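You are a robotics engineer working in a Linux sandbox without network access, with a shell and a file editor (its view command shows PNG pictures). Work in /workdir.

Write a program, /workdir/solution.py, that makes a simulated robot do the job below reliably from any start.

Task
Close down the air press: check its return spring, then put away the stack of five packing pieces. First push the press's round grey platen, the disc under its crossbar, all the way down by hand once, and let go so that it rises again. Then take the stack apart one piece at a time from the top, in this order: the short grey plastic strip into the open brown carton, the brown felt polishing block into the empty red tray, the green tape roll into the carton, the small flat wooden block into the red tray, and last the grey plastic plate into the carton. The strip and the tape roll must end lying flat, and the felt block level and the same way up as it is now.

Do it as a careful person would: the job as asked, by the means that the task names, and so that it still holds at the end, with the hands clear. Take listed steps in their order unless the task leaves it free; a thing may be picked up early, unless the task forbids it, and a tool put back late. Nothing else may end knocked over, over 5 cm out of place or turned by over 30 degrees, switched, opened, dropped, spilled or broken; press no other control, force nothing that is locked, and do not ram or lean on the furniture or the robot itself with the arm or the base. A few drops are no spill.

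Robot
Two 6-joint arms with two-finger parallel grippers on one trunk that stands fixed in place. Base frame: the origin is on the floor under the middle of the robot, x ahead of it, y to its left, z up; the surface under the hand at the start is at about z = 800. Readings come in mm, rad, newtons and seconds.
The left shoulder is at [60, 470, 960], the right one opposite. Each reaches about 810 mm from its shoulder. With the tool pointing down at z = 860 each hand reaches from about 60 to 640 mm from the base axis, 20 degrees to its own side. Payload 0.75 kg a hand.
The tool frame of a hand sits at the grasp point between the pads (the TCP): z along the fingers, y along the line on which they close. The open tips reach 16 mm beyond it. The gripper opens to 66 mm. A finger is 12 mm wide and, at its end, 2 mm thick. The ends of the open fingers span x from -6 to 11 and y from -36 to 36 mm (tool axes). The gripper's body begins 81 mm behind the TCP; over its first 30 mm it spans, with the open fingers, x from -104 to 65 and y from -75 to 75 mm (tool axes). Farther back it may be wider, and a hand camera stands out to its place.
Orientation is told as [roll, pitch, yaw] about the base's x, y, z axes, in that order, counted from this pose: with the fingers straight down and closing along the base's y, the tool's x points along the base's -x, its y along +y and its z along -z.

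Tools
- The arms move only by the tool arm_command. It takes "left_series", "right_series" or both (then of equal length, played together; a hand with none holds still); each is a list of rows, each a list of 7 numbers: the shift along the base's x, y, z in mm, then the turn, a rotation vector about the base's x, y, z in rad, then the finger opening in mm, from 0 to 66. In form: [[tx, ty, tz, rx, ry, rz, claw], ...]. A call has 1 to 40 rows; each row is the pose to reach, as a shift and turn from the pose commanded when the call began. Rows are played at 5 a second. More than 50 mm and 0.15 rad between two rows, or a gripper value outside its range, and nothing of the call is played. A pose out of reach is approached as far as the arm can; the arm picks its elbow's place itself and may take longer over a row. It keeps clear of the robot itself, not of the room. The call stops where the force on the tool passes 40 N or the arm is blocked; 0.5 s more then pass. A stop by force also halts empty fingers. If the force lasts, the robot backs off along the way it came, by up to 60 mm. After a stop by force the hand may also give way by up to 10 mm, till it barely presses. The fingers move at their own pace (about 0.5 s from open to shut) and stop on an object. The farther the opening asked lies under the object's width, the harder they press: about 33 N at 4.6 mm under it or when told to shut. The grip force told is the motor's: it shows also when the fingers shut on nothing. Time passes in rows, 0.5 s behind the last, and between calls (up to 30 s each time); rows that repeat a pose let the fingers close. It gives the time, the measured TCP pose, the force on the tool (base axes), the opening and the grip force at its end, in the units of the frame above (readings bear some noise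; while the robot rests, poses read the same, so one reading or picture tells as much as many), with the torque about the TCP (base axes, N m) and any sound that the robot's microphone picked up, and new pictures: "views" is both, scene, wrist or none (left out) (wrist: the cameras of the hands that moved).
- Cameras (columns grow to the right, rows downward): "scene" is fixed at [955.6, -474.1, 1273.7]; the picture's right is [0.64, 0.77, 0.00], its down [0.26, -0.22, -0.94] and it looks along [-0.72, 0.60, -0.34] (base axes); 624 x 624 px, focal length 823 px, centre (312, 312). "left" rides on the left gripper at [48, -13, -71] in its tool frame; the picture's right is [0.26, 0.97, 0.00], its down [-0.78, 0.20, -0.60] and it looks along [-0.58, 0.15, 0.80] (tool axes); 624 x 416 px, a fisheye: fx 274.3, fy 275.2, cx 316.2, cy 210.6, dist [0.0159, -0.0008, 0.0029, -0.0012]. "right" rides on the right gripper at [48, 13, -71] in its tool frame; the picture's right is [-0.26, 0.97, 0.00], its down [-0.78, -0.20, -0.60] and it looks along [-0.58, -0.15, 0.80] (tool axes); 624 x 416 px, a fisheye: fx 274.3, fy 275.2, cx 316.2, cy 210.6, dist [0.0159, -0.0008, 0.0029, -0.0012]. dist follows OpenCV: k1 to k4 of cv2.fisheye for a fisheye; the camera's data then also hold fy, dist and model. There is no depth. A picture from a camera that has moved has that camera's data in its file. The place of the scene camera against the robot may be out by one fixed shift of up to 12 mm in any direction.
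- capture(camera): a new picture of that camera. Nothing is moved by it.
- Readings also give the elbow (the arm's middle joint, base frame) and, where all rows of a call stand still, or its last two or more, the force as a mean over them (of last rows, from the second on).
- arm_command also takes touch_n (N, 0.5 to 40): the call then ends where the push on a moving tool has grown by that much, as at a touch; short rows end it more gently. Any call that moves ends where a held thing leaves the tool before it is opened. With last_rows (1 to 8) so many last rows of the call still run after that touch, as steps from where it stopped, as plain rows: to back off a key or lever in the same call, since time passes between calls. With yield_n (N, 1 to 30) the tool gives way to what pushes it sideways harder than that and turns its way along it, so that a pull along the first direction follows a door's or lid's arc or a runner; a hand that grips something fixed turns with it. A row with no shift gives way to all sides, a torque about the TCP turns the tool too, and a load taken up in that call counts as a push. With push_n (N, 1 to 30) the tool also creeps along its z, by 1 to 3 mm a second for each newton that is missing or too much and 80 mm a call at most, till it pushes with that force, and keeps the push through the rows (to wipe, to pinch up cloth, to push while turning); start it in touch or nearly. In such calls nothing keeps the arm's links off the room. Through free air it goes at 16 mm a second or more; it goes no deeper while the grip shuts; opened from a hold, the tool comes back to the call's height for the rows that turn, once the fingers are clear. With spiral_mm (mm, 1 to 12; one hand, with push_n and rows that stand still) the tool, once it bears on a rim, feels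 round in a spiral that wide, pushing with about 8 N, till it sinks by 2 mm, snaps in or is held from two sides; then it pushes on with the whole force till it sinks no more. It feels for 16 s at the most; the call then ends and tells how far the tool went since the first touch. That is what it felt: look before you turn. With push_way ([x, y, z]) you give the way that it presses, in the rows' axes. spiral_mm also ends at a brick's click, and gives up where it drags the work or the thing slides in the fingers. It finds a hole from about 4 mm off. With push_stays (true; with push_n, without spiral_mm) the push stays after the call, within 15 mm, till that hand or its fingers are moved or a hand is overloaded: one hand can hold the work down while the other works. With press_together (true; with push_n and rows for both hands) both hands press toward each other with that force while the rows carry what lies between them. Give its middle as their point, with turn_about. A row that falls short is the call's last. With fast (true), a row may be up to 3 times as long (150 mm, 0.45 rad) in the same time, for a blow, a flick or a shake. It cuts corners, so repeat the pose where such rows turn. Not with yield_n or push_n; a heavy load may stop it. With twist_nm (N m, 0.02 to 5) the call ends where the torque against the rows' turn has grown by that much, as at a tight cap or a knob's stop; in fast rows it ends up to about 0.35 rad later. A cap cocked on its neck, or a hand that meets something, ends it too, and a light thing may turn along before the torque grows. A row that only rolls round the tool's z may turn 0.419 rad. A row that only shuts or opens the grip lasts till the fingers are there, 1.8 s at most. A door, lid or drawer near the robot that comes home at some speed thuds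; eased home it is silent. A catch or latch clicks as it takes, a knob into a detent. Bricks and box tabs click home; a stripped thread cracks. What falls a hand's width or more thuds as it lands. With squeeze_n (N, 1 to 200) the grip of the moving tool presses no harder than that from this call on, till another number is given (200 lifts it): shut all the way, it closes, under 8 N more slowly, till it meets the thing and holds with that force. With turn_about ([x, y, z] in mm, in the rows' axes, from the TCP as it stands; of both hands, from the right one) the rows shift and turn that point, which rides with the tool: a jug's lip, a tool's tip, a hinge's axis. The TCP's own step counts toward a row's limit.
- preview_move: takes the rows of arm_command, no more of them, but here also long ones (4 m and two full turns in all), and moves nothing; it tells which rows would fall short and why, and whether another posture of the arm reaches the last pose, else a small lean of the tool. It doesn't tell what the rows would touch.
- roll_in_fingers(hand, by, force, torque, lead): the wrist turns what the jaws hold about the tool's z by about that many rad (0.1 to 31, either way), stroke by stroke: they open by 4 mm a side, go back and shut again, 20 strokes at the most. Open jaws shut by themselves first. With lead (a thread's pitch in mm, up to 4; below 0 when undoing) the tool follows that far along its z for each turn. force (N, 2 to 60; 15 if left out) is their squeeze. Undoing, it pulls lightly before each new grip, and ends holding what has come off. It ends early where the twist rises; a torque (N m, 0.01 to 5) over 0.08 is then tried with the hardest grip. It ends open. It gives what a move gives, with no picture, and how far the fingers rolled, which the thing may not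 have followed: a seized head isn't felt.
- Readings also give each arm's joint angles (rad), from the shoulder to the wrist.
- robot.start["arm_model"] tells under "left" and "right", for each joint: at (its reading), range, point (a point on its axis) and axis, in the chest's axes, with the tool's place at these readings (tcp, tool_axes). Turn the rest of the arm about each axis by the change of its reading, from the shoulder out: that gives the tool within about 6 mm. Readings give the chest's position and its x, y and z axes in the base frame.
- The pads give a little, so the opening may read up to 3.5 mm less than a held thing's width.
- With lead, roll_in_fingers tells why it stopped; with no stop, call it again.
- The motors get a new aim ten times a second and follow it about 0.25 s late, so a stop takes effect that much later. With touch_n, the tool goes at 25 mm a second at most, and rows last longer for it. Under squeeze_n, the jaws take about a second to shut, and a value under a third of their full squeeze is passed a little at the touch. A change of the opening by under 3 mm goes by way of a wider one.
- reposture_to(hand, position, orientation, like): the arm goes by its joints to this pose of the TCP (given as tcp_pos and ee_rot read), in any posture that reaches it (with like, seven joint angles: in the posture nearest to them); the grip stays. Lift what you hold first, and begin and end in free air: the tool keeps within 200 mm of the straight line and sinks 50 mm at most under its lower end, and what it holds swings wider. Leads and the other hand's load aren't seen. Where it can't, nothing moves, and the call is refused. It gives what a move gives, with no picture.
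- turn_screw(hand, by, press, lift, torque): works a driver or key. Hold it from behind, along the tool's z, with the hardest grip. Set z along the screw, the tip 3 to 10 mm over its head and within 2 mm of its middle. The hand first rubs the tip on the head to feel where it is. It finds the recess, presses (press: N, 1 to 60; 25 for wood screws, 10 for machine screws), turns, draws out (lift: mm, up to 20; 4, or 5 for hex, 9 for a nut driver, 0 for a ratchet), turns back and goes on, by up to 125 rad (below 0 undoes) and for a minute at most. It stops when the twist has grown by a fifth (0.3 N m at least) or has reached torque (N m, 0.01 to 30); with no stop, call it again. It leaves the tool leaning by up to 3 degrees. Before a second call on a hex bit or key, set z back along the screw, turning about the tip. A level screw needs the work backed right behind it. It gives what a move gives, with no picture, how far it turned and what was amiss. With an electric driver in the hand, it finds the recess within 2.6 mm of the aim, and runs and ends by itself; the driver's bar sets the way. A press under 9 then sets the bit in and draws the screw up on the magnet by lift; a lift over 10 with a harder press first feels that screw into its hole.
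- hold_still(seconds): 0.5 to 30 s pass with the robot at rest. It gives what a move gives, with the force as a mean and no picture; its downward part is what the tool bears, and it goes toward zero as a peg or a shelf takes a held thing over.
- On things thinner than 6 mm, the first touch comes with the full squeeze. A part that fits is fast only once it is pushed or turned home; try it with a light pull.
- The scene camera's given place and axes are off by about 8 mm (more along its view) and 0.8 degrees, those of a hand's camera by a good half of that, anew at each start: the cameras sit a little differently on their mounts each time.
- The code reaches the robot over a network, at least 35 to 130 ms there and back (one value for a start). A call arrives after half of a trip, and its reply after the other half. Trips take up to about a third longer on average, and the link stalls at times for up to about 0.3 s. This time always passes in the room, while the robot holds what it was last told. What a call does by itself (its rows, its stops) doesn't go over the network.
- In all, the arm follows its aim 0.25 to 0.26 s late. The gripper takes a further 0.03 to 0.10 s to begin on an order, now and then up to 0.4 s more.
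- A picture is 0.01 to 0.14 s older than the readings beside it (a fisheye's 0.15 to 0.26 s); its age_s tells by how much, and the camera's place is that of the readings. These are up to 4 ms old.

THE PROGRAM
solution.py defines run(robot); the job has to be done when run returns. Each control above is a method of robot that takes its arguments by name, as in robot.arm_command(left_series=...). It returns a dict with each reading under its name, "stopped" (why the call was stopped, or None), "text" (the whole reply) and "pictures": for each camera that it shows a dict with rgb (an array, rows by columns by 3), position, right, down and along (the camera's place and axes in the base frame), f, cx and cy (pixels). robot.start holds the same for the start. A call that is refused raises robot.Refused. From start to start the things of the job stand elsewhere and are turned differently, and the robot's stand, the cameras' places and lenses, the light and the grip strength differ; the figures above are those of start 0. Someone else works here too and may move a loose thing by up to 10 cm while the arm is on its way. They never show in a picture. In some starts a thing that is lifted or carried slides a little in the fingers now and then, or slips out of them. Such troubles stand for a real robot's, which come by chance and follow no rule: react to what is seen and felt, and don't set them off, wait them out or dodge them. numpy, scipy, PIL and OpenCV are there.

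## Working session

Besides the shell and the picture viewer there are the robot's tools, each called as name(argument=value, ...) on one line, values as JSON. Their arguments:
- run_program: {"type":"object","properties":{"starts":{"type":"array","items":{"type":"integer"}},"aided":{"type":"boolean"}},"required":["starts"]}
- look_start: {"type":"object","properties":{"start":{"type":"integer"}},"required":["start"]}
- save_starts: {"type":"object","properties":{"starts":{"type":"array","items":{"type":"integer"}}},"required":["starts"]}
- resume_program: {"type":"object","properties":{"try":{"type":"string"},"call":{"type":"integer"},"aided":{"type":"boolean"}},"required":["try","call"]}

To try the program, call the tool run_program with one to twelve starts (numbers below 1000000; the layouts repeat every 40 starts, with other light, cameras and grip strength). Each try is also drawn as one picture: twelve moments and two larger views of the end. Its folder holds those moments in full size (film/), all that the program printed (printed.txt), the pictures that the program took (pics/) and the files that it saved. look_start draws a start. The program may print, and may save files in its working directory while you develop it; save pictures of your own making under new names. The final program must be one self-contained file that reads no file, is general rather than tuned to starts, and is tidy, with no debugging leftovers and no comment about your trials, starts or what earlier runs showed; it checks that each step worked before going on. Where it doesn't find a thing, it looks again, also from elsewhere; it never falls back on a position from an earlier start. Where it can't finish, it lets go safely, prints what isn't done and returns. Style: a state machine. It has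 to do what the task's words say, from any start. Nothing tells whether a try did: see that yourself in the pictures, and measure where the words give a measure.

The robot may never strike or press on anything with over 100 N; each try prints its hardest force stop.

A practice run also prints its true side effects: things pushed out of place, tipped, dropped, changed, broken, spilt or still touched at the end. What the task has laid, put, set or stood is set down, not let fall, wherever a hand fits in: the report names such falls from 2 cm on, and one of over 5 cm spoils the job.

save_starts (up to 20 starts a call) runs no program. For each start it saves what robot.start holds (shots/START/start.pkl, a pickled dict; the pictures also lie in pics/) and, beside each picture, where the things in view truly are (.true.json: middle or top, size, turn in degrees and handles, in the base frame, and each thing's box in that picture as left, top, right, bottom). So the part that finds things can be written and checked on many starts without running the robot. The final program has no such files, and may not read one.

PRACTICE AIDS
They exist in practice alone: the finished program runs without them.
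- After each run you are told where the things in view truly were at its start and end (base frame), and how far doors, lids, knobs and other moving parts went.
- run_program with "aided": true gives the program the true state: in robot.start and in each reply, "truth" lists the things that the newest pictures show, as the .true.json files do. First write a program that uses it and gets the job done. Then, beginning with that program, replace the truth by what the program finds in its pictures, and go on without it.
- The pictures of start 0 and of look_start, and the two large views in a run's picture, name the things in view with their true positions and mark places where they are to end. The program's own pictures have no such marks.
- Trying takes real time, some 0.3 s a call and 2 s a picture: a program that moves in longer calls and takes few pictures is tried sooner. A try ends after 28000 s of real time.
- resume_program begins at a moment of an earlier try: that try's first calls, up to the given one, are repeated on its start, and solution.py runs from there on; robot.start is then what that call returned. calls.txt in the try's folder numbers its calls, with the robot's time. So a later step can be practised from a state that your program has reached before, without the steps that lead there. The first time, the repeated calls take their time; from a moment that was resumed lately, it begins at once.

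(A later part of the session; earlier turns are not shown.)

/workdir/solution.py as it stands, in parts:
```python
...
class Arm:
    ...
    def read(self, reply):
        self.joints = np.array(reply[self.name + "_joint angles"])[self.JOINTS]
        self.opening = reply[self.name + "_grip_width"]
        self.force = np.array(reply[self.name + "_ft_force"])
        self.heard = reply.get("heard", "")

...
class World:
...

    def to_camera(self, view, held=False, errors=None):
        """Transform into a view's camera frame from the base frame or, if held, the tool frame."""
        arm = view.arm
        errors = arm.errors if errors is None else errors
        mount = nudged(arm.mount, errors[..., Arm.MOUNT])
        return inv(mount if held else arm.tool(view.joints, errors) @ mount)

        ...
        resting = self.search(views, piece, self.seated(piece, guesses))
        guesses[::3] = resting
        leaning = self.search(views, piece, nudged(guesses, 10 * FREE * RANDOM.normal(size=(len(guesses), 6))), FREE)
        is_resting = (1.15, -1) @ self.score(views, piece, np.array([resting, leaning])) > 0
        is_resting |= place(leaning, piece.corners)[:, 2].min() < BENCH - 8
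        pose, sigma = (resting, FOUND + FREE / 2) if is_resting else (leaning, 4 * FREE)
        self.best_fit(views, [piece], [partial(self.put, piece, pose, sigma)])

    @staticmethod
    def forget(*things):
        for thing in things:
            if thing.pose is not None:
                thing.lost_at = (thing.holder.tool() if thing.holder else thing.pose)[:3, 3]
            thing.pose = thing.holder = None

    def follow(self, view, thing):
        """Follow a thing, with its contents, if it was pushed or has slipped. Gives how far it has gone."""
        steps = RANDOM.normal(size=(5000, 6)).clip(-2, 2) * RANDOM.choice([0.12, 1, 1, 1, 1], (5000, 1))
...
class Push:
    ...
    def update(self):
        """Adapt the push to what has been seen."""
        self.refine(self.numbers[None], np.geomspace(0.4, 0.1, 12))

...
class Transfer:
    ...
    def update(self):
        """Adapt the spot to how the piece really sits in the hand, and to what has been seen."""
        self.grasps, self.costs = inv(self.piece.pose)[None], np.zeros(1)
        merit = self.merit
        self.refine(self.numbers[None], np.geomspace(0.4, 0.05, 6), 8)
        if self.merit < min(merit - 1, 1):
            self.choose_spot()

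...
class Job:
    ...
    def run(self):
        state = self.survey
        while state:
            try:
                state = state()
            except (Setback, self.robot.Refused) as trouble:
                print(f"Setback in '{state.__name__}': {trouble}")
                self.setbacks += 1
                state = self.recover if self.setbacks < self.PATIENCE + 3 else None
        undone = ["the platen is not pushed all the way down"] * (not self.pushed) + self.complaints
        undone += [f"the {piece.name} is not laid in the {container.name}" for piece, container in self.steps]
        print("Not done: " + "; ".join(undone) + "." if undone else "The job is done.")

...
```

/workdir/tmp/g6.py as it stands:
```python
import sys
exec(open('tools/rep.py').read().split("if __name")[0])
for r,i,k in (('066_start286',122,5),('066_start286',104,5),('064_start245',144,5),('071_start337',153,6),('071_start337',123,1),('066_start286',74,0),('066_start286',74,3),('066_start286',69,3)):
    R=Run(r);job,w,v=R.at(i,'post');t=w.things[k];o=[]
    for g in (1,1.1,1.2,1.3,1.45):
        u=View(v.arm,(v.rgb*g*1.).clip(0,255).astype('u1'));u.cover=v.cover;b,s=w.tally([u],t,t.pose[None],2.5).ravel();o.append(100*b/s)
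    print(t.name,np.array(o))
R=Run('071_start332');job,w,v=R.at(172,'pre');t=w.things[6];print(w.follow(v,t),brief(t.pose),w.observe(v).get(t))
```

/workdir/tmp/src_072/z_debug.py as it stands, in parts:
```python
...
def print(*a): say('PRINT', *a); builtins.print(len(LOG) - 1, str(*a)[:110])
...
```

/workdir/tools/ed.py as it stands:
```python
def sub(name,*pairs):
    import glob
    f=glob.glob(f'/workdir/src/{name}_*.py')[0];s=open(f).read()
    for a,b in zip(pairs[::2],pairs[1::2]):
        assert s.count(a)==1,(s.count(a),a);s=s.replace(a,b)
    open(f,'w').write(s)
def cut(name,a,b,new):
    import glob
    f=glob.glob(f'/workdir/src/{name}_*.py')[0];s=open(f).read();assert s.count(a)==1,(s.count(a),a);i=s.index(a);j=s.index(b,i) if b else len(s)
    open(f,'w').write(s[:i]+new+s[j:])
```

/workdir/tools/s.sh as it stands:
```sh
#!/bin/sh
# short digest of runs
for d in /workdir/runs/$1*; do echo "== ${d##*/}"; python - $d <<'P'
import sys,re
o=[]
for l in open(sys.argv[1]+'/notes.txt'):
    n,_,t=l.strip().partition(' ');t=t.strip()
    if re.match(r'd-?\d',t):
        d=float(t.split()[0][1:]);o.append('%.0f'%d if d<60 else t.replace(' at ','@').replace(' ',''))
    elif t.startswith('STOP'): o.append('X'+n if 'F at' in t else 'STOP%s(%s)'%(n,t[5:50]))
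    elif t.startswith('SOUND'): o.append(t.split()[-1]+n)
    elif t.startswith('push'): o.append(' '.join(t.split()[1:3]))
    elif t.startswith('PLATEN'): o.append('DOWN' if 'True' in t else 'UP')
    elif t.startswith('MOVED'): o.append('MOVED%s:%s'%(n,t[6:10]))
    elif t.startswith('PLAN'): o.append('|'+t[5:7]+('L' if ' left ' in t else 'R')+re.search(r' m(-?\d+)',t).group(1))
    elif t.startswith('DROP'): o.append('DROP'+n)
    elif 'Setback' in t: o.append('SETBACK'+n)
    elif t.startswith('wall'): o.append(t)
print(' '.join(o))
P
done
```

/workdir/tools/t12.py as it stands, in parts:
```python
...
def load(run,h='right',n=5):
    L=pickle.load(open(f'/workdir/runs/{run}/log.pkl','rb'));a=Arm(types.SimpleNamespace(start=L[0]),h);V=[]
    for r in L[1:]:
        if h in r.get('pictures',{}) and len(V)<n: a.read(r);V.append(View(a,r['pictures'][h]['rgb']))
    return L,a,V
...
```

run_program(starts=[360,361,364,365,366,367,368,369,379,388])

```text
start 360: the program ran to its end; ended at 583 s after 203 calls; force stops 0; side effects: none; picture: runs/072_start360/film.png
truly, at the start (base frame, mm): press platen middle [651.0, -43.0, 946.0], slid to -0.0 (shut 0.0, open 70.0); short grey plastic strip middle [360.0, -30.0, 882.0], turned -90.0 degrees; coaster carton middle [411.0, 162.0, 822.0], turned 75.0 degrees; felt polishing block middle [360.0, -30.0, 858.0], turned -90.0 degrees; red parts tray middle [310.0, -171.0, 816.0], turned -10.0 degrees; insulating tape middle [360.0, -30.0, 832.0], turned -90.0 degrees; wooden packing piece middle [360.0, -30.0, 819.0], turned -90.0 degrees; grey plastic plate middle [360.0, -30.0, 807.0], turned -90.0 degrees; clamp pad middle [527.0, -134.0, 830.0], slid to -0.0 (shut 0.0, open 30.0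); pine blank middle [572.0, 247.0, 834.0], turned -88.0 degrees; pine blank middle [571.0, 247.0, 822.0], turned -88.0 degrees; fittings drawer middle [356.0, 43.0, 675.0], slid to 0.0 (shut 0.0, open 340.0); pine blank middle [572.0, 247.0, 810.0], turned -90.0 degrees
truly, at the end (base frame, mm): press platen middle [651.0, -43.0, 946.0], slid to -0.0 (shut 0.0, open 70.0); short grey plastic strip middle [430.0, 154.0, 812.0], turned 50.0 degrees; coaster carton middle [411.0, 162.0, 822.0], turned 75.0 degrees; felt polishing block middle [282.0, -182.0, 820.0], turned -60.0 degrees; red parts tray middle [311.0, -173.0, 816.0], turned -11.0 degrees; insulating tape middle [398.0, 186.0, 813.0], turned 52.0 degrees; wooden packing piece middle [337.0, -163.0, 808.0], turned -61.0 degrees; grey plastic plate middle [409.0, 169.0, 830.0], turned 163.0 degrees; mill door middle [474.0, -773.0, 1110.0], turned to 0.0 degrees (shut 0.0, open 110.0); clear acrylic offcut middle [444.0, -404.0, 755.0], turned -108.0 degrees; long grey plastic bar middle [520.0, -481.0, 809.0], turned -90.0 degrees; pine blank middle [569.0, 362.0, 834.0], turned -89.0 degrees; cork scrap middle [607.0, -388.0, 879.0], turned -90.0 degrees; cork pad middle [565.0, 515.0, 811.0], turned -90.0 degrees; pine blank middle [571.0, 364.0, 822.0], turned -91.0 degrees; cork pad middle [566.0, 513.0, 808.0], turned -93.0 degrees
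truly, parts that move: press platen slides from 0 (shut) to 70 (open) mm: -0 at the start, -0 to 70 on the way, -0 at the end; clamp pad slides from 0 (shut) to 30 (open) mm: -0 at the start, -0 to -0 on the way, -0 at the end; fittings drawer slides from 0 (shut) to 340 (open) mm: 0 at the start, 0 to 0 on the way, 0 at the end; transfer pusher slides from 0 (shut) to 122 (open) mm: -0 at the start, -0 to -0 on the way, -0 at the end; mill door turns from 0 (shut) to 110 (open) degrees: 0 at the start, 0 to 0 on the way, 0 at the end; black vacuum lever turns from -25 (shut) to 25 (open) degrees: -25 at the start, -25 to -25 on the way, -25 at the end
76 Setback in 'carry': dropped
109 fake carton 73
158 fake plate 49
162 Setback in 'reach': the plate has been moved
203 The job is done.

start 361: the program ran to its end; ended at 514 s after 174 calls; force stops 0; side effects: none; picture: runs/072_start361/film.png
truly, at the start (base frame, mm): press platen middle [651.0, -93.0, 946.0], slid to -0.0 (shut 0.0, open 70.0); short grey plastic strip middle [360.0, -80.0, 882.0], turned -90.0 degrees; coaster carton middle [348.0, 107.0, 822.0], turned -8.0 degrees; felt polishing block middle [360.0, -80.0, 858.0], turned -90.0 degrees; red parts tray middle [295.0, -250.0, 816.0], turned -178.0 degrees; insulating tape middle [360.0, -80.0, 832.0], turned -90.0 degrees; wooden packing piece middle [360.0, -80.0, 819.0], turned -90.0 degrees; grey plastic plate middle [360.0, -80.0, 807.0], turned -90.0 degrees; clamp pad middle [527.0, -184.0, 830.0], slid to -0.0 (shut 0.0, open 30.0); pine blank middle [572.0, 197.0, 834.0], turned -88.0 degrees; pine blank middle [571.0, 197.0, 822.0], turned -88.0 degrees; pine blank middle [572.0, 197.0, 810.0],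 turned -90.0 degrees; fittings drawer middle [356.0, -7.0, 675.0], slid to 0.0 (shut 0.0, open 340.0); blue parts box middle [570.0, 255.0, 822.0], turned -90.0 degrees
truly, at the end (base frame, mm): press platen middle [651.0, -93.0, 946.0], slid to -0.0 (shut 0.0, open 70.0); short grey plastic strip middle [344.0, 85.0, 812.0], turned -29.0 degrees; coaster carton middle [348.0, 107.0, 822.0], turned -8.0 degrees; felt polishing block middle [320.0, -239.0, 820.0], turned 133.0 degrees; red parts tray middle [298.0, -253.0, 816.0], turned -178.0 degrees; insulating tape middle [372.0, 121.0, 813.0], turned -12.0 degrees; wooden packing piece middle [269.0, -270.0, 808.0], turned -47.0 degrees; grey plastic plate middle [359.0, 105.0, 830.0], turned 72.0 degrees; clear acrylic offcut middle [444.0, -454.0, 755.0], turned -108.0 degrees; long grey plastic bar middle [520.0, -531.0, 809.0], turned -90.0 degrees; cork pad middle [565.0, 465.0, 811.0], turned -90.0 degrees; cork scrap middle [607.0, -438.0, 879.0], turned -90.0 degrees; green cork tray middle [565.0, 465.0, 809.0], turned -90.0 degrees; pine blank middle [569.0, 312.0, 834.0], turned -89.0 degrees; mill door middle [474.0, -823.0, 1110.0], turned to 0.0 degrees (shut 0.0, open 110.0); cork scrap middle [627.0, -439.0, 879.0], turned -90.0 degrees
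truly, parts that move: press platen slides from 0 (shut) to 70 (open) mm: -0 at the start, -0 to 70 on the way, -0 at the end; clamp pad slides from 0 (shut) to 30 (open) mm: -0 at the start, -0 to -0 on the way, -0 at the end; fittings drawer slides from 0 (shut) to 340 (open) mm: 0 at the start, 0 to 0 on the way, 0 at the end; transfer pusher slides from 0 (shut) to 122 (open) mm: -0 at the start, -0 to -0 on the way, -0 at the end; mill door turns from 0 (shut) to 110 (open) degrees: 0 at the start, 0 to 0 on the way, 0 at the end
98 Setback in 'carry': dropped
111 fake wooden block 39
114 Setback in 'reach': the wooden block has been moved
148 fake carton 66
174 The job is done.

start 364: the program ran to its end; ended at 521 s after 188 calls; force stops 0; side effects: none; picture: runs/072_start364/film.png
truly, at the start (base frame, mm): press platen middle [651.0, -193.0, 946.0], slid to -0.0 (shut 0.0, open 70.0); short grey plastic strip middle [360.0, -180.0, 882.0], turned -90.0 degrees; coaster carton middle [370.0, 14.0, 822.0], turned -82.0 degrees; felt polishing block middle [360.0, -180.0, 858.0], turned -90.0 degrees; red parts tray middle [302.0, -361.0, 816.0], turned -154.0 degrees; insulating tape middle [360.0, -180.0, 832.0], turned -90.0 degrees; wooden packing piece middle [360.0, -180.0, 819.0], turned -90.0 degrees; grey plastic plate middle [360.0, -180.0, 807.0], turned -90.0 degrees; grooved pine coaster middle [555.0, 505.0, 806.0], turned -82.0 degrees; cork pad middle [565.0, 365.0, 811.0], turned -90.0 degrees; cork pad middle [565.0, 366.0, 805.0], turned -88.0 degrees; clamp pad middle [527.0, -284.0, 830.0], slid to -0.0 (shut 0.0, open 30.0); green cork tray middle [565.0, 365.0, 809.0], turned -90.0 degrees; grooved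 pine coaster middle [550.0, 640.0, 806.0], turned -96.0 degrees; black suction head middle [653.0, -445.0, 885.0], turned -90.0 degrees; clear acrylic offcut middle [444.0, -554.0, 755.0], turned -108.0 degrees
truly, at the end (base frame, mm): press platen middle [651.0, -193.0, 946.0], slid to -0.0 (shut 0.0, open 70.0); short grey plastic strip middle [362.0, 32.0, 812.0], turned 39.0 degrees; coaster carton middle [370.0, 14.0, 822.0], turned -81.0 degrees; felt polishing block middle [321.0, -337.0, 820.0], turned -24.0 degrees; red parts tray middle [303.0, -362.0, 816.0], turned -154.0 degrees; insulating tape middle [393.0, -3.0, 813.0], turned 115.0 degrees; wooden packing piece middle [285.0, -386.0, 808.0], turned 156.0 degrees; grey plastic plate middle [381.0, 15.0, 830.0], turned 87.0 degrees; clear acrylic offcut middle [444.0, -554.0, 755.0], turned -108.0 degrees; clamp pad middle [527.0, -284.0, 830.0], slid to -0.0 (shut 0.0, open 30.0); cork pad middle [565.0, 365.0, 811.0], turned -90.0 degrees; long grey plastic bar middle [520.0, -631.0, 809.0], turned -90.0 degrees; green cork tray middle [565.0, 365.0, 809.0], turned -90.0 degrees
truly, parts that move: press platen slides from 0 (shut) to 70 (open) mm: -0 at the start, -0 to 70 on the way, -0 at the end; clamp pad slides from 0 (shut) to 30 (open) mm: -0 at the start, -0 to -0 on the way, -0 at the end; transfer pusher slides from 0 (shut) to 122 (open) mm: -0 at the start, -0 to -0 on the way, -0 at the end; fittings drawer slides from 0 (shut) to 340 (open) mm: 0 at the start, 0 to 0 on the way, 0 at the end; tools drawer slides from 0 (shut) to 340 (open) mm: 0 at the start, 0 to 0 on the way, 0 at the end
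52 Setback in 'carry': dropped
130 fake wooden block 47
132 Setback in 'reach': the wooden block has been moved
164 fake carton 56
188 The job is done.

start 365: the program ran to its end; ended at 541 s after 179 calls; force stops 2, the hardest at 52 N; side effects: none; picture: runs/072_start365/film.png
truly, at the start (base frame, mm): press platen middle [651.0, -43.0, 946.0], slid to -0.0 (shut 0.0, open 70.0); short grey plastic strip middle [360.0, -30.0, 882.0], turned -90.0 degrees; coaster carton middle [414.0, 131.0, 822.0], turned 77.0 degrees; felt polishing block middle [360.0, -30.0, 858.0], turned -90.0 degrees; red parts tray middle [335.0, -177.0, 816.0], turned -179.0 degrees; insulating tape middle [360.0, -30.0, 832.0], turned -90.0 degrees; wooden packing piece middle [360.0, -30.0, 819.0], turned -90.0 degrees; grey plastic plate middle [360.0, -30.0, 807.0], turned -90.0 degrees; clamp pad middle [527.0, -134.0, 830.0], slid to -0.0 (shut 0.0, open 30.0); pine blank middle [572.0, 247.0, 834.0], turned -88.0 degrees; pine blank middle [571.0, 247.0, 822.0], turned -88.0 degrees
truly, at the end (base frame, mm): press platen middle [651.0, -43.0, 946.0], slid to -0.0 (shut 0.0, open 70.0); short grey plastic strip middle [396.0, 139.0, 812.0], turned -129.0 degrees; coaster carton middle [414.0, 131.0, 822.0], turned 77.0 degrees; felt polishing block middle [310.0, -189.0, 820.0], turned -56.0 degrees; red parts tray middle [335.0, -177.0, 816.0], turned -179.0 degrees; insulating tape middle [431.0, 106.0, 813.0], turned -87.0 degrees; wooden packing piece middle [362.0, -162.0, 808.0], turned -56.0 degrees; grey plastic plate middle [415.0, 126.0, 830.0], turned 170.0 degrees; mill door middle [474.0, -773.0, 1110.0], turned to 0.0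 degrees (shut 0.0, open 110.0); clear acrylic offcut middle [444.0, -404.0, 755.0], turned -108.0 degrees; long grey plastic bar middle [520.0, -481.0, 809.0], turned -90.0 degrees; pine blank middle [569.0, 362.0, 834.0], turned -89.0 degrees; pine blank middle [571.0, 364.0, 822.0], turned -91.0 degrees
truly, parts that move: press platen slides from 0 (shut) to 70 (open) mm: -0 at the start, -0 to 70 on the way, -0 at the end; clamp pad slides from 0 (shut) to 30 (open) mm: -0 at the start, -0 to -0 on the way, -0 at the end; fittings drawer slides from 0 (shut) to 340 (open) mm: 0 at the start, 0 to 0 on the way, 0 at the end; transfer pusher slides from 0 (shut) to 122 (open) mm: -0 at the start, -0 to -0 on the way, -0 at the end; mill door turns from 0 (shut) to 110 (open) degrees: 0 at the start, 0 to 0 on the way, 0 at the end; black vacuum lever turns from -25 (shut) to 25 (open) degrees: -25 at the start, -25 to -25 on the way, -25 at the end; packing drawer slides from 0 (shut) to 340 (open) mm: 0 at the start, 0 to 0 on the way, 0 at the end
61 fake red tray 86
106 fake wooden block 51
109 Setback in 'reach': the wooden block has been moved
154 Setback in 'carry': dropped
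179 The job is done.

start 366: the program ran to its end; ended at 592 s after 198 calls; force stops 2, the hardest at 40 N; side effects: none; picture: runs/072_start366/film.png
truly, at the start (base frame, mm): press platen middle [651.0, -43.0, 946.0], slid to -0.0 (shut 0.0, open 70.0); short grey plastic strip middle [360.0, -30.0, 882.0], turned -90.0 degrees; coaster carton middle [369.0, 173.0, 822.0], turned 71.0 degrees; felt polishing block middle [360.0, -30.0, 858.0], turned -90.0 degrees; red parts tray middle [319.0, -155.0, 816.0], turned -1.0 degrees; insulating tape middle [360.0, -30.0, 832.0], turned -90.0 degrees; wooden packing piece middle [360.0, -30.0, 819.0], turned -90.0 degrees; grey plastic plate middle [360.0, -30.0, 807.0], turned -90.0 degrees; clamp pad middle [527.0, -134.0, 830.0], slid to -0.0 (shut 0.0, open 30.0); pine blank middle [572.0, 247.0, 834.0], turned -88.0 degrees; pine blank middle [571.0, 247.0, 822.0], turned -88.0 degrees; fittings drawer middle [356.0, 43.0, 675.0], slid to 0.0 (shut 0.0, open 340.0); pine blank middle [572.0, 247.0, 810.0], turned -90.0 degrees
truly, at the end (base frame, mm): press platen middle [651.0, -43.0, 946.0], slid to -0.0 (shut 0.0, open 70.0); short grey plastic strip middle [361.0, 150.0, 812.0], turned -174.0 degrees; coaster carton middle [367.0, 173.0, 822.0], turned 72.0 degrees; felt polishing block middle [343.0, -140.0, 820.0], turned -55.0 degrees; red parts tray middle [317.0, -153.0, 816.0], turned -2.0 degrees; insulating tape middle [356.0, 197.0, 813.0], turned 24.0 degrees; wooden packing piece middle [292.0, -168.0, 808.0], turned 127.0 degrees; grey plastic plate middle [361.0, 179.0, 830.0], turned 73.0 degrees; mill door middle [474.0, -773.0, 1110.0], turned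 to 0.0 degrees (shut 0.0, open 110.0); long grey plastic bar middle [520.0, -481.0, 809.0], turned -90.0 degrees; clear acrylic offcut middle [444.0, -404.0, 755.0], turned -108.0 degrees; pine blank middle [569.0, 362.0, 834.0], turned -89.0 degrees; cork scrap middle [607.0, -388.0, 879.0], turned -90.0 degrees; cork pad middle [565.0, 515.0, 811.0], turned -90.0 degrees; green cork tray middle [565.0, 515.0, 809.0], turned -90.0 degrees; cork scrap middle [627.0, -389.0, 879.0], turned -90.0 degrees
truly, parts that move: press platen slides from 0 (shut) to 70 (open) mm: -0 at the start, -0 to 70 on the way, -0 at the end; clamp pad slides from 0 (shut) to 30 (open) mm: -0 at the start, -0 to -0 on the way, -0 at the end; fittings drawer slides from 0 (shut) to 340 (open) mm: 0 at the start, 0 to 0 on the way, 0 at the end; transfer pusher slides from 0 (shut) to 122 (open) mm: -0 at the start, -0 to -0 on the way, -0 at the end; mill door turns from 0 (shut) to 110 (open) degrees: 0 at the start, 0 to 0 on the way, 0 at the end
22 fake strip 75
43 Setback in 'reach': the strip has been moved
120 fake red tray 59
160 Setback in 'carry': dropped
198 The job is done.

start 367: the program ran to its end; ended at 547 s after 175 calls; force stops 0; side effects: none; picture: runs/072_start367/film.png
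truly, at the start (base frame, mm): press platen middle [651.0, -43.0, 946.0], slid to -0.0 (shut 0.0, open 70.0); short grey plastic strip middle [360.0, -30.0, 882.0], turned -90.0 degrees; coaster carton middle [360.0, 104.0, 822.0], turned -110.0 degrees; felt polishing block middle [360.0, -30.0, 858.0], turned -90.0 degrees; red parts tray middle [318.0, -175.0, 816.0], turned -105.0 degrees; insulating tape middle [360.0, -30.0, 832.0], turned -90.0 degrees; wooden packing piece middle [360.0, -30.0, 819.0], turned -90.0 degrees; grey plastic plate middle [360.0, -30.0, 807.0], turned -90.0 degrees; clamp pad middle [527.0, -134.0, 830.0], slid to -0.0 (shut 0.0, open 30.0); black suction head middle [653.0, -295.0, 885.0], turned -90.0 degrees; grooved pine coaster middle [669.0, -164.0, 864.0], turned -90.0 degrees; clear acrylic offcut middle [444.0, -404.0, 755.0], turned -108.0 degrees; transfer pusher middle [681.0, -269.0, 873.0], slid to -0.0 (shut 0.0, open 122.0)
truly, at the end (base frame, mm): press platen middle [651.0, -43.0, 946.0], slid to -0.0 (shut 0.0, open 70.0); short grey plastic strip middle [336.0, 107.0, 812.0], turned 91.0 degrees; coaster carton middle [359.0, 101.0, 822.0], turned -110.0 degrees; felt polishing block middle [324.0, -205.0, 820.0], turned 25.0 degrees; red parts tray middle [318.0, -175.0, 816.0], turned -105.0 degrees; insulating tape middle [383.0, 116.0, 813.0], turned 69.0 degrees; wooden packing piece middle [310.0, -147.0, 808.0], turned -155.0 degrees; grey plastic plate middle [363.0, 110.0, 830.0], turned -14.0 degrees; mill door middle [474.0, -773.0, 1110.0], turned to 0.0 degrees (shut 0.0, open 110.0); clear acrylic offcut middle [444.0, -404.0, 755.0], turned -108.0 degrees; long grey plastic bar middle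 [520.0, -481.0, 809.0], turned -90.0 degrees; cork scrap middle [607.0, -387.0, 879.0], turned -90.0 degrees; pine blank middle [570.0, 362.0, 810.0], turned -88.0 degrees
truly, parts that move: press platen slides from 0 (shut) to 70 (open) mm: -0 at the start, -0 to 70 on the way, -0 at the end; clamp pad slides from 0 (shut) to 30 (open) mm: -0 at the start, -0 to -0 on the way, -0 at the end; transfer pusher slides from 0 (shut) to 122 (open) mm: -0 at the start, -0 to -0 on the way, -0 at the end; fittings drawer slides from 0 (shut) to 340 (open) mm: 0 at the start, 0 to 0 on the way, 0 at the end; mill door turns from 0 (shut) to 110 (open) degrees: 0 at the start, 0 to 0 on the way, 0 at the end; black vacuum lever turns from -25 (shut) to 25 (open) degrees: -25 at the start, -25 to -25 on the way, -25 at the end
61 fake red tray 37
121 Setback in 'carry': dropped
133 fake plate 60
136 Setback in 'reach': the plate has been moved
175 The job is done.

start 368: the program ran to its end; ended at 578 s after 207 calls; force stops 4, the hardest at 41 N; side effects: none; picture: runs/072_start368/film.png
truly, at the start (base frame, mm): press platen middle [651.0, -93.0, 946.0], slid to -0.0 (shut 0.0, open 70.0); short grey plastic strip middle [360.0, -80.0, 882.0], turned -90.0 degrees; coaster carton middle [405.0, 84.0, 822.0], turned 6.0 degrees; felt polishing block middle [360.0, -80.0, 858.0], turned -90.0 degrees; red parts tray middle [324.0, -254.0, 816.0], turned -157.0 degrees; insulating tape middle [360.0, -80.0, 832.0], turned -90.0 degrees; wooden packing piece middle [360.0, -80.0, 819.0], turned -90.0 degrees; grey plastic plate middle [360.0, -80.0, 807.0], turned -90.0 degrees; clamp pad middle [527.0, -184.0, 830.0], slid to -0.0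 (shut 0.0, open 30.0); pine blank middle [572.0, 197.0, 834.0], turned -88.0 degrees; pine blank middle [571.0, 197.0, 822.0], turned -88.0 degrees; pine blank middle [572.0, 197.0, 810.0], turned -90.0 degrees; black suction head middle [653.0, -345.0, 885.0], turned -90.0 degrees; grooved pine coaster middle [669.0, -214.0, 864.0], turned -90.0 degrees; fittings drawer middle [356.0, -7.0, 675.0], slid to 0.0 (shut 0.0, open 340.0); blue parts box middle [570.0, 255.0, 822.0], turned -90.0 degrees
truly, at the end (base frame, mm): press platen middle [651.0, -93.0, 946.0], slid to -0.0 (shut 0.0, open 70.0); short grey plastic strip middle [383.0, 86.0, 812.0], turned -106.0 degrees; coaster carton middle [405.0, 84.0, 822.0], turned 6.0 degrees; felt polishing block middle [306.0, -278.0, 820.0], turned -26.0 degrees; red parts tray middle [324.0, -254.0, 816.0], turned -157.0 degrees; insulating tape middle [426.0, 67.0, 813.0], turned -64.0 degrees; wooden packing piece middle [344.0, -231.0, 808.0], turned 153.0 degrees; grey plastic plate middle [410.0, 81.0, 830.0], turned -84.0 degrees; clear acrylic offcut middle [444.0, -454.0, 755.0], turned -108.0 degrees; long grey plastic bar middle [520.0, -531.0, 809.0], turned -90.0 degrees; cork scrap middle [607.0, -437.0, 879.0], turned -90.0 degrees; cork pad middle [565.0, 465.0, 811.0], turned -90.0 degrees; cork pad middle [565.0, 466.0, 805.0], turned -88.0 degrees; green cork tray middle [565.0, 465.0, 809.0], turned -90.0 degrees; mill door middle [474.0, -823.0, 1110.0], turned to 0.0 degrees (shut 0.0, open 110.0); pine blank middle [569.0, 312.0, 834.0], turned -89.0 degrees
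truly, parts that move: press platen slides from 0 (shut) to 70 (open) mm: -0 at the start, -0 to 70 on the way, -0 at the end; clamp pad slides from 0 (shut) to 30 (open) mm: -0 at the start, -0 to -0 on the way, -0 at the end; fittings drawer slides from 0 (shut) to 340 (open) mm: 0 at the start, 0 to 0 on the way, 0 at the end; transfer pusher slides from 0 (shut) to 122 (open) mm: -0 at the start, -0 to -0 on the way, -0 at the end; mill door turns from 0 (shut) to 110 (open) degrees: 0 at the start, 0 to 0 on the way, 0 at the end
91 fake carton 96
119 fake wooden block 68
123 Setback in 'reach': the wooden block has been moved
171 Setback in 'carry': dropped
207 The job is done.

start 369: the program ran to its end; ended at 547 s after 185 calls; force stops 0; side effects: none; picture: runs/072_start369/film.png
truly, at the start (base frame, mm): press platen middle [651.0, -143.0, 946.0], slid to -0.0 (shut 0.0, open 70.0); short grey plastic strip middle [360.0, -130.0, 882.0], turned -90.0 degrees; coaster carton middle [349.0, 16.0, 822.0], turned -85.0 degrees; felt polishing block middle [360.0, -130.0, 858.0], turned -90.0 degrees; red parts tray middle [328.0, -265.0, 816.0], turned -174.0 degrees; insulating tape middle [360.0, -130.0, 832.0], turned -90.0 degrees; wooden packing piece middle [360.0, -130.0, 819.0], turned -90.0 degrees; grey plastic plate middle [360.0, -130.0, 807.0], turned -90.0 degrees; pine blank middle [572.0, 147.0, 834.0], turned -88.0 degrees; clamp pad middle [527.0, -234.0, 830.0], slid to -0.0 (shut 0.0, open 30.0); pine blank middle [571.0, 147.0, 822.0], turned -88.0 degrees; pine blank middle [572.0, 147.0, 810.0], turned -90.0 degrees; blue parts box middle [570.0, 205.0, 822.0], turned -90.0 degrees; pine blank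 middle [569.0, 262.0, 834.0], turned -89.0 degrees; fittings drawer middle [356.0, -57.0, 675.0], slid to 0.0 (shut 0.0, open 340.0)
truly, at the end (base frame, mm): press platen middle [651.0, -143.0, 946.0], slid to -0.0 (shut 0.0, open 70.0); short grey plastic strip middle [343.0, 37.0, 812.0], turned -150.0 degrees; coaster carton middle [349.0, 16.0, 822.0], turned -85.0 degrees; felt polishing block middle [353.0, -251.0, 820.0], turned 135.0 degrees; red parts tray middle [328.0, -265.0, 816.0], turned -174.0 degrees; insulating tape middle [371.0, -1.0, 813.0], turned -27.0 degrees; wooden packing piece middle [302.0, -281.0, 808.0], turned -46.0 degrees; grey plastic plate middle [357.0, 12.0, 830.0], turned -86.0 degrees; clear acrylic offcut middle [444.0, -504.0, 755.0], turned -108.0 degrees; long grey plastic bar middle [520.0, -581.0, 809.0], turned -90.0 degrees; cork pad middle [565.0, 415.0, 811.0], turned -90.0 degrees; cork pad middle [566.0, 413.0, 808.0], turned -93.0 degrees; cork pad middle [566.0, 416.0, 805.0], turned -88.0 degrees; green cork tray middle [565.0, 415.0, 809.0], turned -90.0 degrees; grooved pine coaster middle [555.0, 555.0, 806.0], turned -82.0 degrees; cork scrap middle [627.0, -489.0, 879.0], turned -90.0 degrees
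truly, parts that move: press platen slides from 0 (shut) to 70 (open) mm: -0 at the start, -0 to 70 on the way, -0 at the end; clamp pad slides from 0 (shut) to 30 (open) mm: -0 at the start, -0 to -0 on the way, -0 at the end; fittings drawer slides from 0 (shut) to 340 (open) mm: 0 at the start, 0 to 0 on the way, 0 at the end; tools drawer slides from 0 (shut) to 340 (open) mm: 0 at the start, 0 to 0 on the way, 0 at the end; transfer pusher slides from 0 (shut) to 122 (open) mm: -0 at the start, -0 to -0 on the way, -0 at the end
22 fake strip 45
42 Setback in 'reach': the strip has been moved
75 fake red tray 39
150 Setback in 'carry': dropped
185 The job is done.

start 379: the program ran to its end; ended at 466 s after 164 calls; force stops 4, the hardest at 40 N; side effects: none; picture: runs/072_start379/film.png
truly, at the start (base frame, mm): press platen middle [751.0, -193.0, 946.0], slid to -0.0 (shut 0.0, open 70.0); short grey plastic strip middle [460.0, -180.0, 882.0], turned -90.0 degrees; coaster carton middle [496.0, -3.0, 822.0], turned -35.0 degrees; felt polishing block middle [460.0, -180.0, 858.0], turned -90.0 degrees; red parts tray middle [377.0, -316.0, 816.0], turned -168.0 degrees; insulating tape middle [460.0, -180.0, 832.0], turned -90.0 degrees; wooden packing piece middle [460.0, -180.0, 819.0], turned -90.0 degrees; grey plastic plate middle [460.0, -180.0, 807.0], turned -90.0 degrees; clamp pad middle [627.0, -284.0, 830.0], slid to -0.0 (shut 0.0, open 30.0); clear acrylic offcut middle [544.0, -554.0, 755.0], turned -108.0 degrees; black suction head middle [753.0, -445.0, 885.0], turned -90.0 degrees; long grey plastic bar middle [620.0, -631.0, 809.0], turned -90.0 degrees
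truly, at the end (base frame, mm): press platen middle [751.0, -193.0, 946.0], slid to -0.0 (shut 0.0, open 70.0); short grey plastic strip middle [516.0, -23.0, 812.0], turned -137.0 degrees; coaster carton middle [499.0, -5.0, 822.0], turned -35.0 degrees; felt polishing block middle [356.0, -335.0, 820.0], turned 143.0 degrees; red parts tray middle [377.0, -316.0, 816.0], turned -168.0 degrees; insulating tape middle [494.0, 12.0, 813.0], turned 10.0 degrees; wooden packing piece middle [403.0, -297.0, 808.0], turned 143.0 degrees; grey plastic plate middle [497.0, -2.0, 830.0], turned 56.0 degrees
truly, parts that move: press platen slides from 0 (shut) to 70 (open) mm: -0 at the start, -0 to 70 on the way, -0 at the end; clamp pad slides from 0 (shut) to 30 (open) mm: -0 at the start, -0 to -0 on the way, -0 at the end; fittings drawer slides from 0 (shut) to 340 (open) mm: 0 at the start, 0 to 0 on the way, 0 at the end; tools drawer slides from 0 (shut) to 340 (open) mm: 0 at the start, 0 to 0 on the way, 0 at the end; transfer pusher slides from 0 (shut) to 122 (open) mm: -0 at the start, -0 to -0 on the way, -0 at the end; packing drawer slides from 0 (shut) to 340 (open) mm: 0 at the start, 0 to 0 on the way, 0 at the end
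22 fake carton 87
68 fake felt block 88
70 Setback in 'reach': the felt block has been moved
112 Setback in 'carry': dropped
164 The job is done.

start 388: the program ran to its end; ended at 680 s after 232 calls; force stops 4, the hardest at 40 N; side effects: none; picture: runs/072_start388/film.png
truly, at the start (base frame, mm): press platen middle [701.0, -93.0, 946.0], slid to -0.0 (shut 0.0, open 70.0); short grey plastic strip middle [410.0, -80.0, 882.0], turned -90.0 degrees; coaster carton middle [437.0, 65.0, 822.0], turned -52.0 degrees; felt polishing block middle [410.0, -80.0, 858.0], turned -90.0 degrees; red parts tray middle [373.0, -236.0, 816.0], turned -80.0 degrees; insulating tape middle [410.0, -80.0, 832.0], turned -90.0 degrees; wooden packing piece middle [410.0, -80.0, 819.0], turned -90.0 degrees; grey plastic plate middle [410.0, -80.0, 807.0], turned -90.0 degrees; clamp pad middle [577.0, -184.0, 830.0], slid to -0.0 (shut 0.0, open 30.0); fittings drawer middle [406.0, -7.0, 675.0], slid to 0.0 (shut 0.0, open 340.0)
truly, at the end (base frame, mm): press platen middle [701.0, -93.0, 946.0], slid to -0.0 (shut 0.0, open 70.0); short grey plastic strip middle [423.0, 87.0, 812.0], turned -126.0 degrees; coaster carton middle [435.0, 67.0, 822.0], turned -51.0 degrees; felt polishing block middle [392.0, -259.0, 820.0], turned 52.0 degrees; red parts tray middle [374.0, -234.0, 816.0], turned -81.0 degrees; insulating tape middle [465.0, 63.0, 813.0], turned -69.0 degrees; wooden packing piece middle [353.0, -213.0, 808.0], turned 50.0 degrees; grey plastic plate middle [444.0, 74.0, 830.0], turned -37.0 degrees; clear acrylic offcut middle [494.0, -454.0, 755.0], turned -108.0 degrees
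truly, parts that move: press platen slides from 0 (shut) to 70 (open) mm: -0 at the start, -0 to 69.3 on the way, -0 at the end; clamp pad slides from 0 (shut) to 30 (open) mm: -0 at the start, -0 to -0 on the way, -0 at the end; fittings drawer slides from 0 (shut) to 340 (open) mm: 0 at the start, 0 to 0 on the way, 0 at the end; transfer pusher slides from 0 (shut) to 122 (open) mm: -0 at the start, -0 to -0 on the way, -0 at the end; packing drawer slides from 0 (shut) to 340 (open) mm: 0 at the start, 0 to 0 on the way, 0 at the end
61 Setback in 'carry': dropped
138 fake wooden block 63
142 Setback in 'reach': the wooden block has been moved
176 fake carton 93
189 Setback in 'carry': the carton is not seen where it should be
232 The job is done.
```

```bash
cd /workdir; sh tools/s.sh 072 | cut -c1-330 | sed 's/wall.*//' | grep -A1 -E "365|366|388|368"; grep -B3 -A3 STOP runs/072_start365/notes.txt | cut -c1-120
```

```text
== 072_start365
left 6.1 X29 -5 25 27 51 54 thud35 d65.4@3,24F-8,33 X36 -7 -41 UP |stL4 |feR8 MOVED72:red  |taL4 |woR8 MOVED109:wood SETBACK109 |woR8 |plL5 DROP154 SETBACK154 
== 072_start366
left 6.9 -5 24 X31 19 47 48 thud35 d67.7@4,23F-13,34 -0 X37 -46 UP |stL4 MOVED43:stri SETBACK43 |stL4 |feR8 |taL5 |woR9 MOVED133:red  |plL6 DROP160 SETBACK160 |plL6 
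--
== 072_start368
right 3.3 -1 16 16 X32 16 44 43 X36 36 X38 thud38 54 X40 54 d70.7@-9,25F1,34 -14 -42 UP |stL3 |feR8 |taL5 MOVED107:cart |woR8 MOVED123:wood SETBACK123 |woR9 |plL6 DROP171 SETBACK171 |plL6 
--
== 072_start388
right -0.2 -2 22 20 X38 X39 X40 14 43 42 thud44 d68.0@-18,-25F-14,28 X45 -9 -36 UP |stR3 DROP61 SETBACK61 |stR3 |feR8 |taL3 |woR9 MOVED142:wood SETBACK142 |woR9 |plL4 SETBACK189 |plL3 
25  look pr:966/1086
27  look pr:1033/1123
28 push left 6.1 [   1.     1.4   22.9   23.4 -145.4  -17.6   63.4]
29 STOP stopped in row 3 (left hand): F at 40 N  3
30  d-5.1 at 3,24 F5,12
31  d24.8 at 3,26 F3,21
32  d26.7 at 1,24 F-19,21
--
34  d53.9 at 1,24 F-17,22
35 SOUND heard: thud
35  d65.4 at 3,24 F-8,33
36 STOP stopped in row 3 (left hand): F at 52 N  3
37  d-6.9 at -0,21 F0,-6
38  d-40.9 at 2,30 F5,-7
39 PLATEN down False
```

```bash
cd /workdir && python - <<'E'
import pickle,numpy as np
np.set_printoptions(precision=1,suppress=True,linewidth=200)
for r,ii in (('072_start365',(28,29,35,36)),('072_start366',(36,37)),('072_start388',(44,45))):
  L=pickle.load(open(f'runs/{r}/log.pkl','rb'))
  for i in ii:
    h='left' if 'left_series' in L[i]['args'] else 'right';print(r,i,np.array(L[i][h+'_tcp_pos']),np.array(L[i][h+'_ft_force']),(L[i]['stopped'] or '')[:330])
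E
grep -E "^(43|44|45|46) " runs/072_start388/notes.txt; grep -B3 -A3 "MOVED carton" runs/072_start368/notes.txt | cut -c1-120
```

```text
072_start365 28 [628.2 -20.3 995. ] [-17.4  16.4   3.7] 
072_start365 29 [628.8 -21.3 991.5] [-6.6  5.8  1.8] stopped in row 3 (left hand): the force on the tool passed its limit at 40 N (the readings are from after the stop); the commanded pose is now the measured one
072_start365 35 [643.6 -11.4 912.8] [-7.1  5.  32.8] 
072_start365 36 [644.5 -12.7 920.6] [ 1.2 -3.8  3.1] stopped in row 3 (left hand): the force on the tool passed its limit at 52 N (the readings are from after the stop); the commanded pose is now the measured one
072_start366 36 [642.9  -4.  978.5] [-1.3  1.8 -9.8] 
072_start366 37 [642.   -2.1 987.9] [-12.5  12.8   4.4] stopped in row 3 (left hand): the force on the tool passed its limit at 40 N (the readings are from after the stop); the commanded pose is now the measured one
072_start388 44 [ 696.1 -111.7  908.1] [-12.5 -11.1  27.1] 
072_start388 45 [ 697.9 -112.3  915.3] [23.4  4.9  5. ] stopped in row 3 (right hand): the force on the tool passed its limit at 40 N (the readings are from after the stop); the commanded pose is now the measured one
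43  d42.2 at -14,-25 F5,21
44 SOUND heard: thud
44  d68.0 at -18,-25 F-14,28
45 STOP stopped in row 3 (right hand): F at 40 N  3
46  d-9.3 at -11,-22 F13,-8
99  look re:115/159 fe:236/297 ta:351/351 pl:91/142
103  grasp w15.1 miss [-0.9  0.6  1.5]
105  look re:111/165 fe:228/276 ta:364/364 [-0.8 -2.  -0.9 -0.8  0.  -0.3]
107 MOVED carton [404.2  82.7 822.5] y-174 t0
107  look ca:344/344 ta:354/363 wo!28/74 [-0.6 -2.  -1.  -0.5  0.5 -0.2]
109  look ca:485/490 ta:352/364 pl:51/73 [-0.5 -2.  -1.  -0.5  0.4 -0.1]
115  look ca:725/736 st:61/106 ta:342/364 [-0.4 -2.  -1.1 -0.7  0.6  0.3]
```

```bash
cd /workdir && cat src/[a-y]_*.py > solution.py && python - <<'E'
import ast,collections,re
s=open('solution.py').read();t=ast.parse(s)
loads=collections.Counter();defs=set()
for n in ast.walk(t):
    if isinstance(n,ast.Name): (loads.update([n.id]) if isinstance(n.ctx,ast.Load) else defs.add(n.id))
    elif isinstance(n,ast.Attribute): (loads.update([n.attr]) if isinstance(n.ctx,ast.Load) else defs.add(n.attr))
    elif isinstance(n,(ast.FunctionDef,ast.ClassDef)): defs.add(n.name)
    elif isinstance(n,ast.alias): defs.add(n.asname or n.name)
print('never read:',sorted(d for d in defs if not loads[d]))
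for f in ast.walk(t):
    if isinstance(f,ast.FunctionDef):
        L={n.id for n in ast.walk(f) if isinstance(n,ast.Name) and isinstance(n.ctx,ast.Load)}
        S={n.id for n in ast.walk(f) if isinstance(n,ast.Name) and isinstance(n.ctx,ast.Store)}|{a.arg for a in f.args.args}
        if S-L-{'_'}: print(f.name,S-L-{'_'})
print(len(s.splitlines()),max(map(len,s.splitlines())))
E
grep -n -i -E "open\(|pickle|truth|trial|debug|start [0-9]|earlier|print\(" solution.py; grep -n -E "\"pale\"|\"dark\"|\"blue\"|creased|creases" solution.py | cut -c1-90; python -c "import solution"; rm -rf __pycache__
```

```text
never read: ['_', '__init__']
to_camera {'self'}
1715 120
1435:                print(f"Setback in '{state.__name__}': {trouble}")
1440:        print("Not done: " + "; ".join(undone) + "." if undone else "The job is done.")
24:HOSES = {"blue": [(-110, -20, 124), (-108, -100, 124), (-112, -125, 50)],       # in th
107:    def __init__(self, corners, colour=None, step=4.0, creased=False, skip=lambda poin
124:        self.creases = creased & ((self.first * self.second).sum(1) < 0.5)
230:    sole = Solid(slab(60, 40, -16, -10), "pale")
251:    looks.sort(key=lambda solid: solid.colour in ("grey", "pale"))      # a telling co
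266:    return Thing("fingers", [Solid(finger(side, opening, -32), "dark", 2, skip=lambda 
271:    return Thing("platen", [Solid(drum(2 * PLATEN_RADIUS, PLATEN_TOP - 14, PLATEN_TOP)
282:    parts += hose(5, (-111, 16, 124), *HOSES["blue"]) + hose(5, (0, 0, 278), *HOSES["r
578:            "blue": ramp(abs(hue - 105), 35, 22) * ramp(saturation, 0.2, 0.4),
580:            "pale": ramp(saturation, 0.35, 0.25) * ramp(light, 50, 80),
581:            "dark": ramp(image.max(2), 80, 50)}
594:        which, sample = np.nonzero((first != second) | (first & solid.creases))
```

```bash
cd /workdir && cat > tmp/e.py <<'E'
from ed import *
sub('c','    def to_camera(self, view,','    @staticmethod\n    def to_camera(view,')
sub('e','(Setback, self.robot.Refused)','(Setback, self.robot.Refused, np.linalg.LinAlgError)')
E
PYTHONPATH=tools python tmp/e.py; cat src/[a-y]_*.py > solution.py && python -B -c "import solution" && python tmp/g6.py | tail -1 && cp solution.py tmp/final_073.py
```

```text
63.68091643689448 [413.3 -75.7 807.5] y88 t0 True
```

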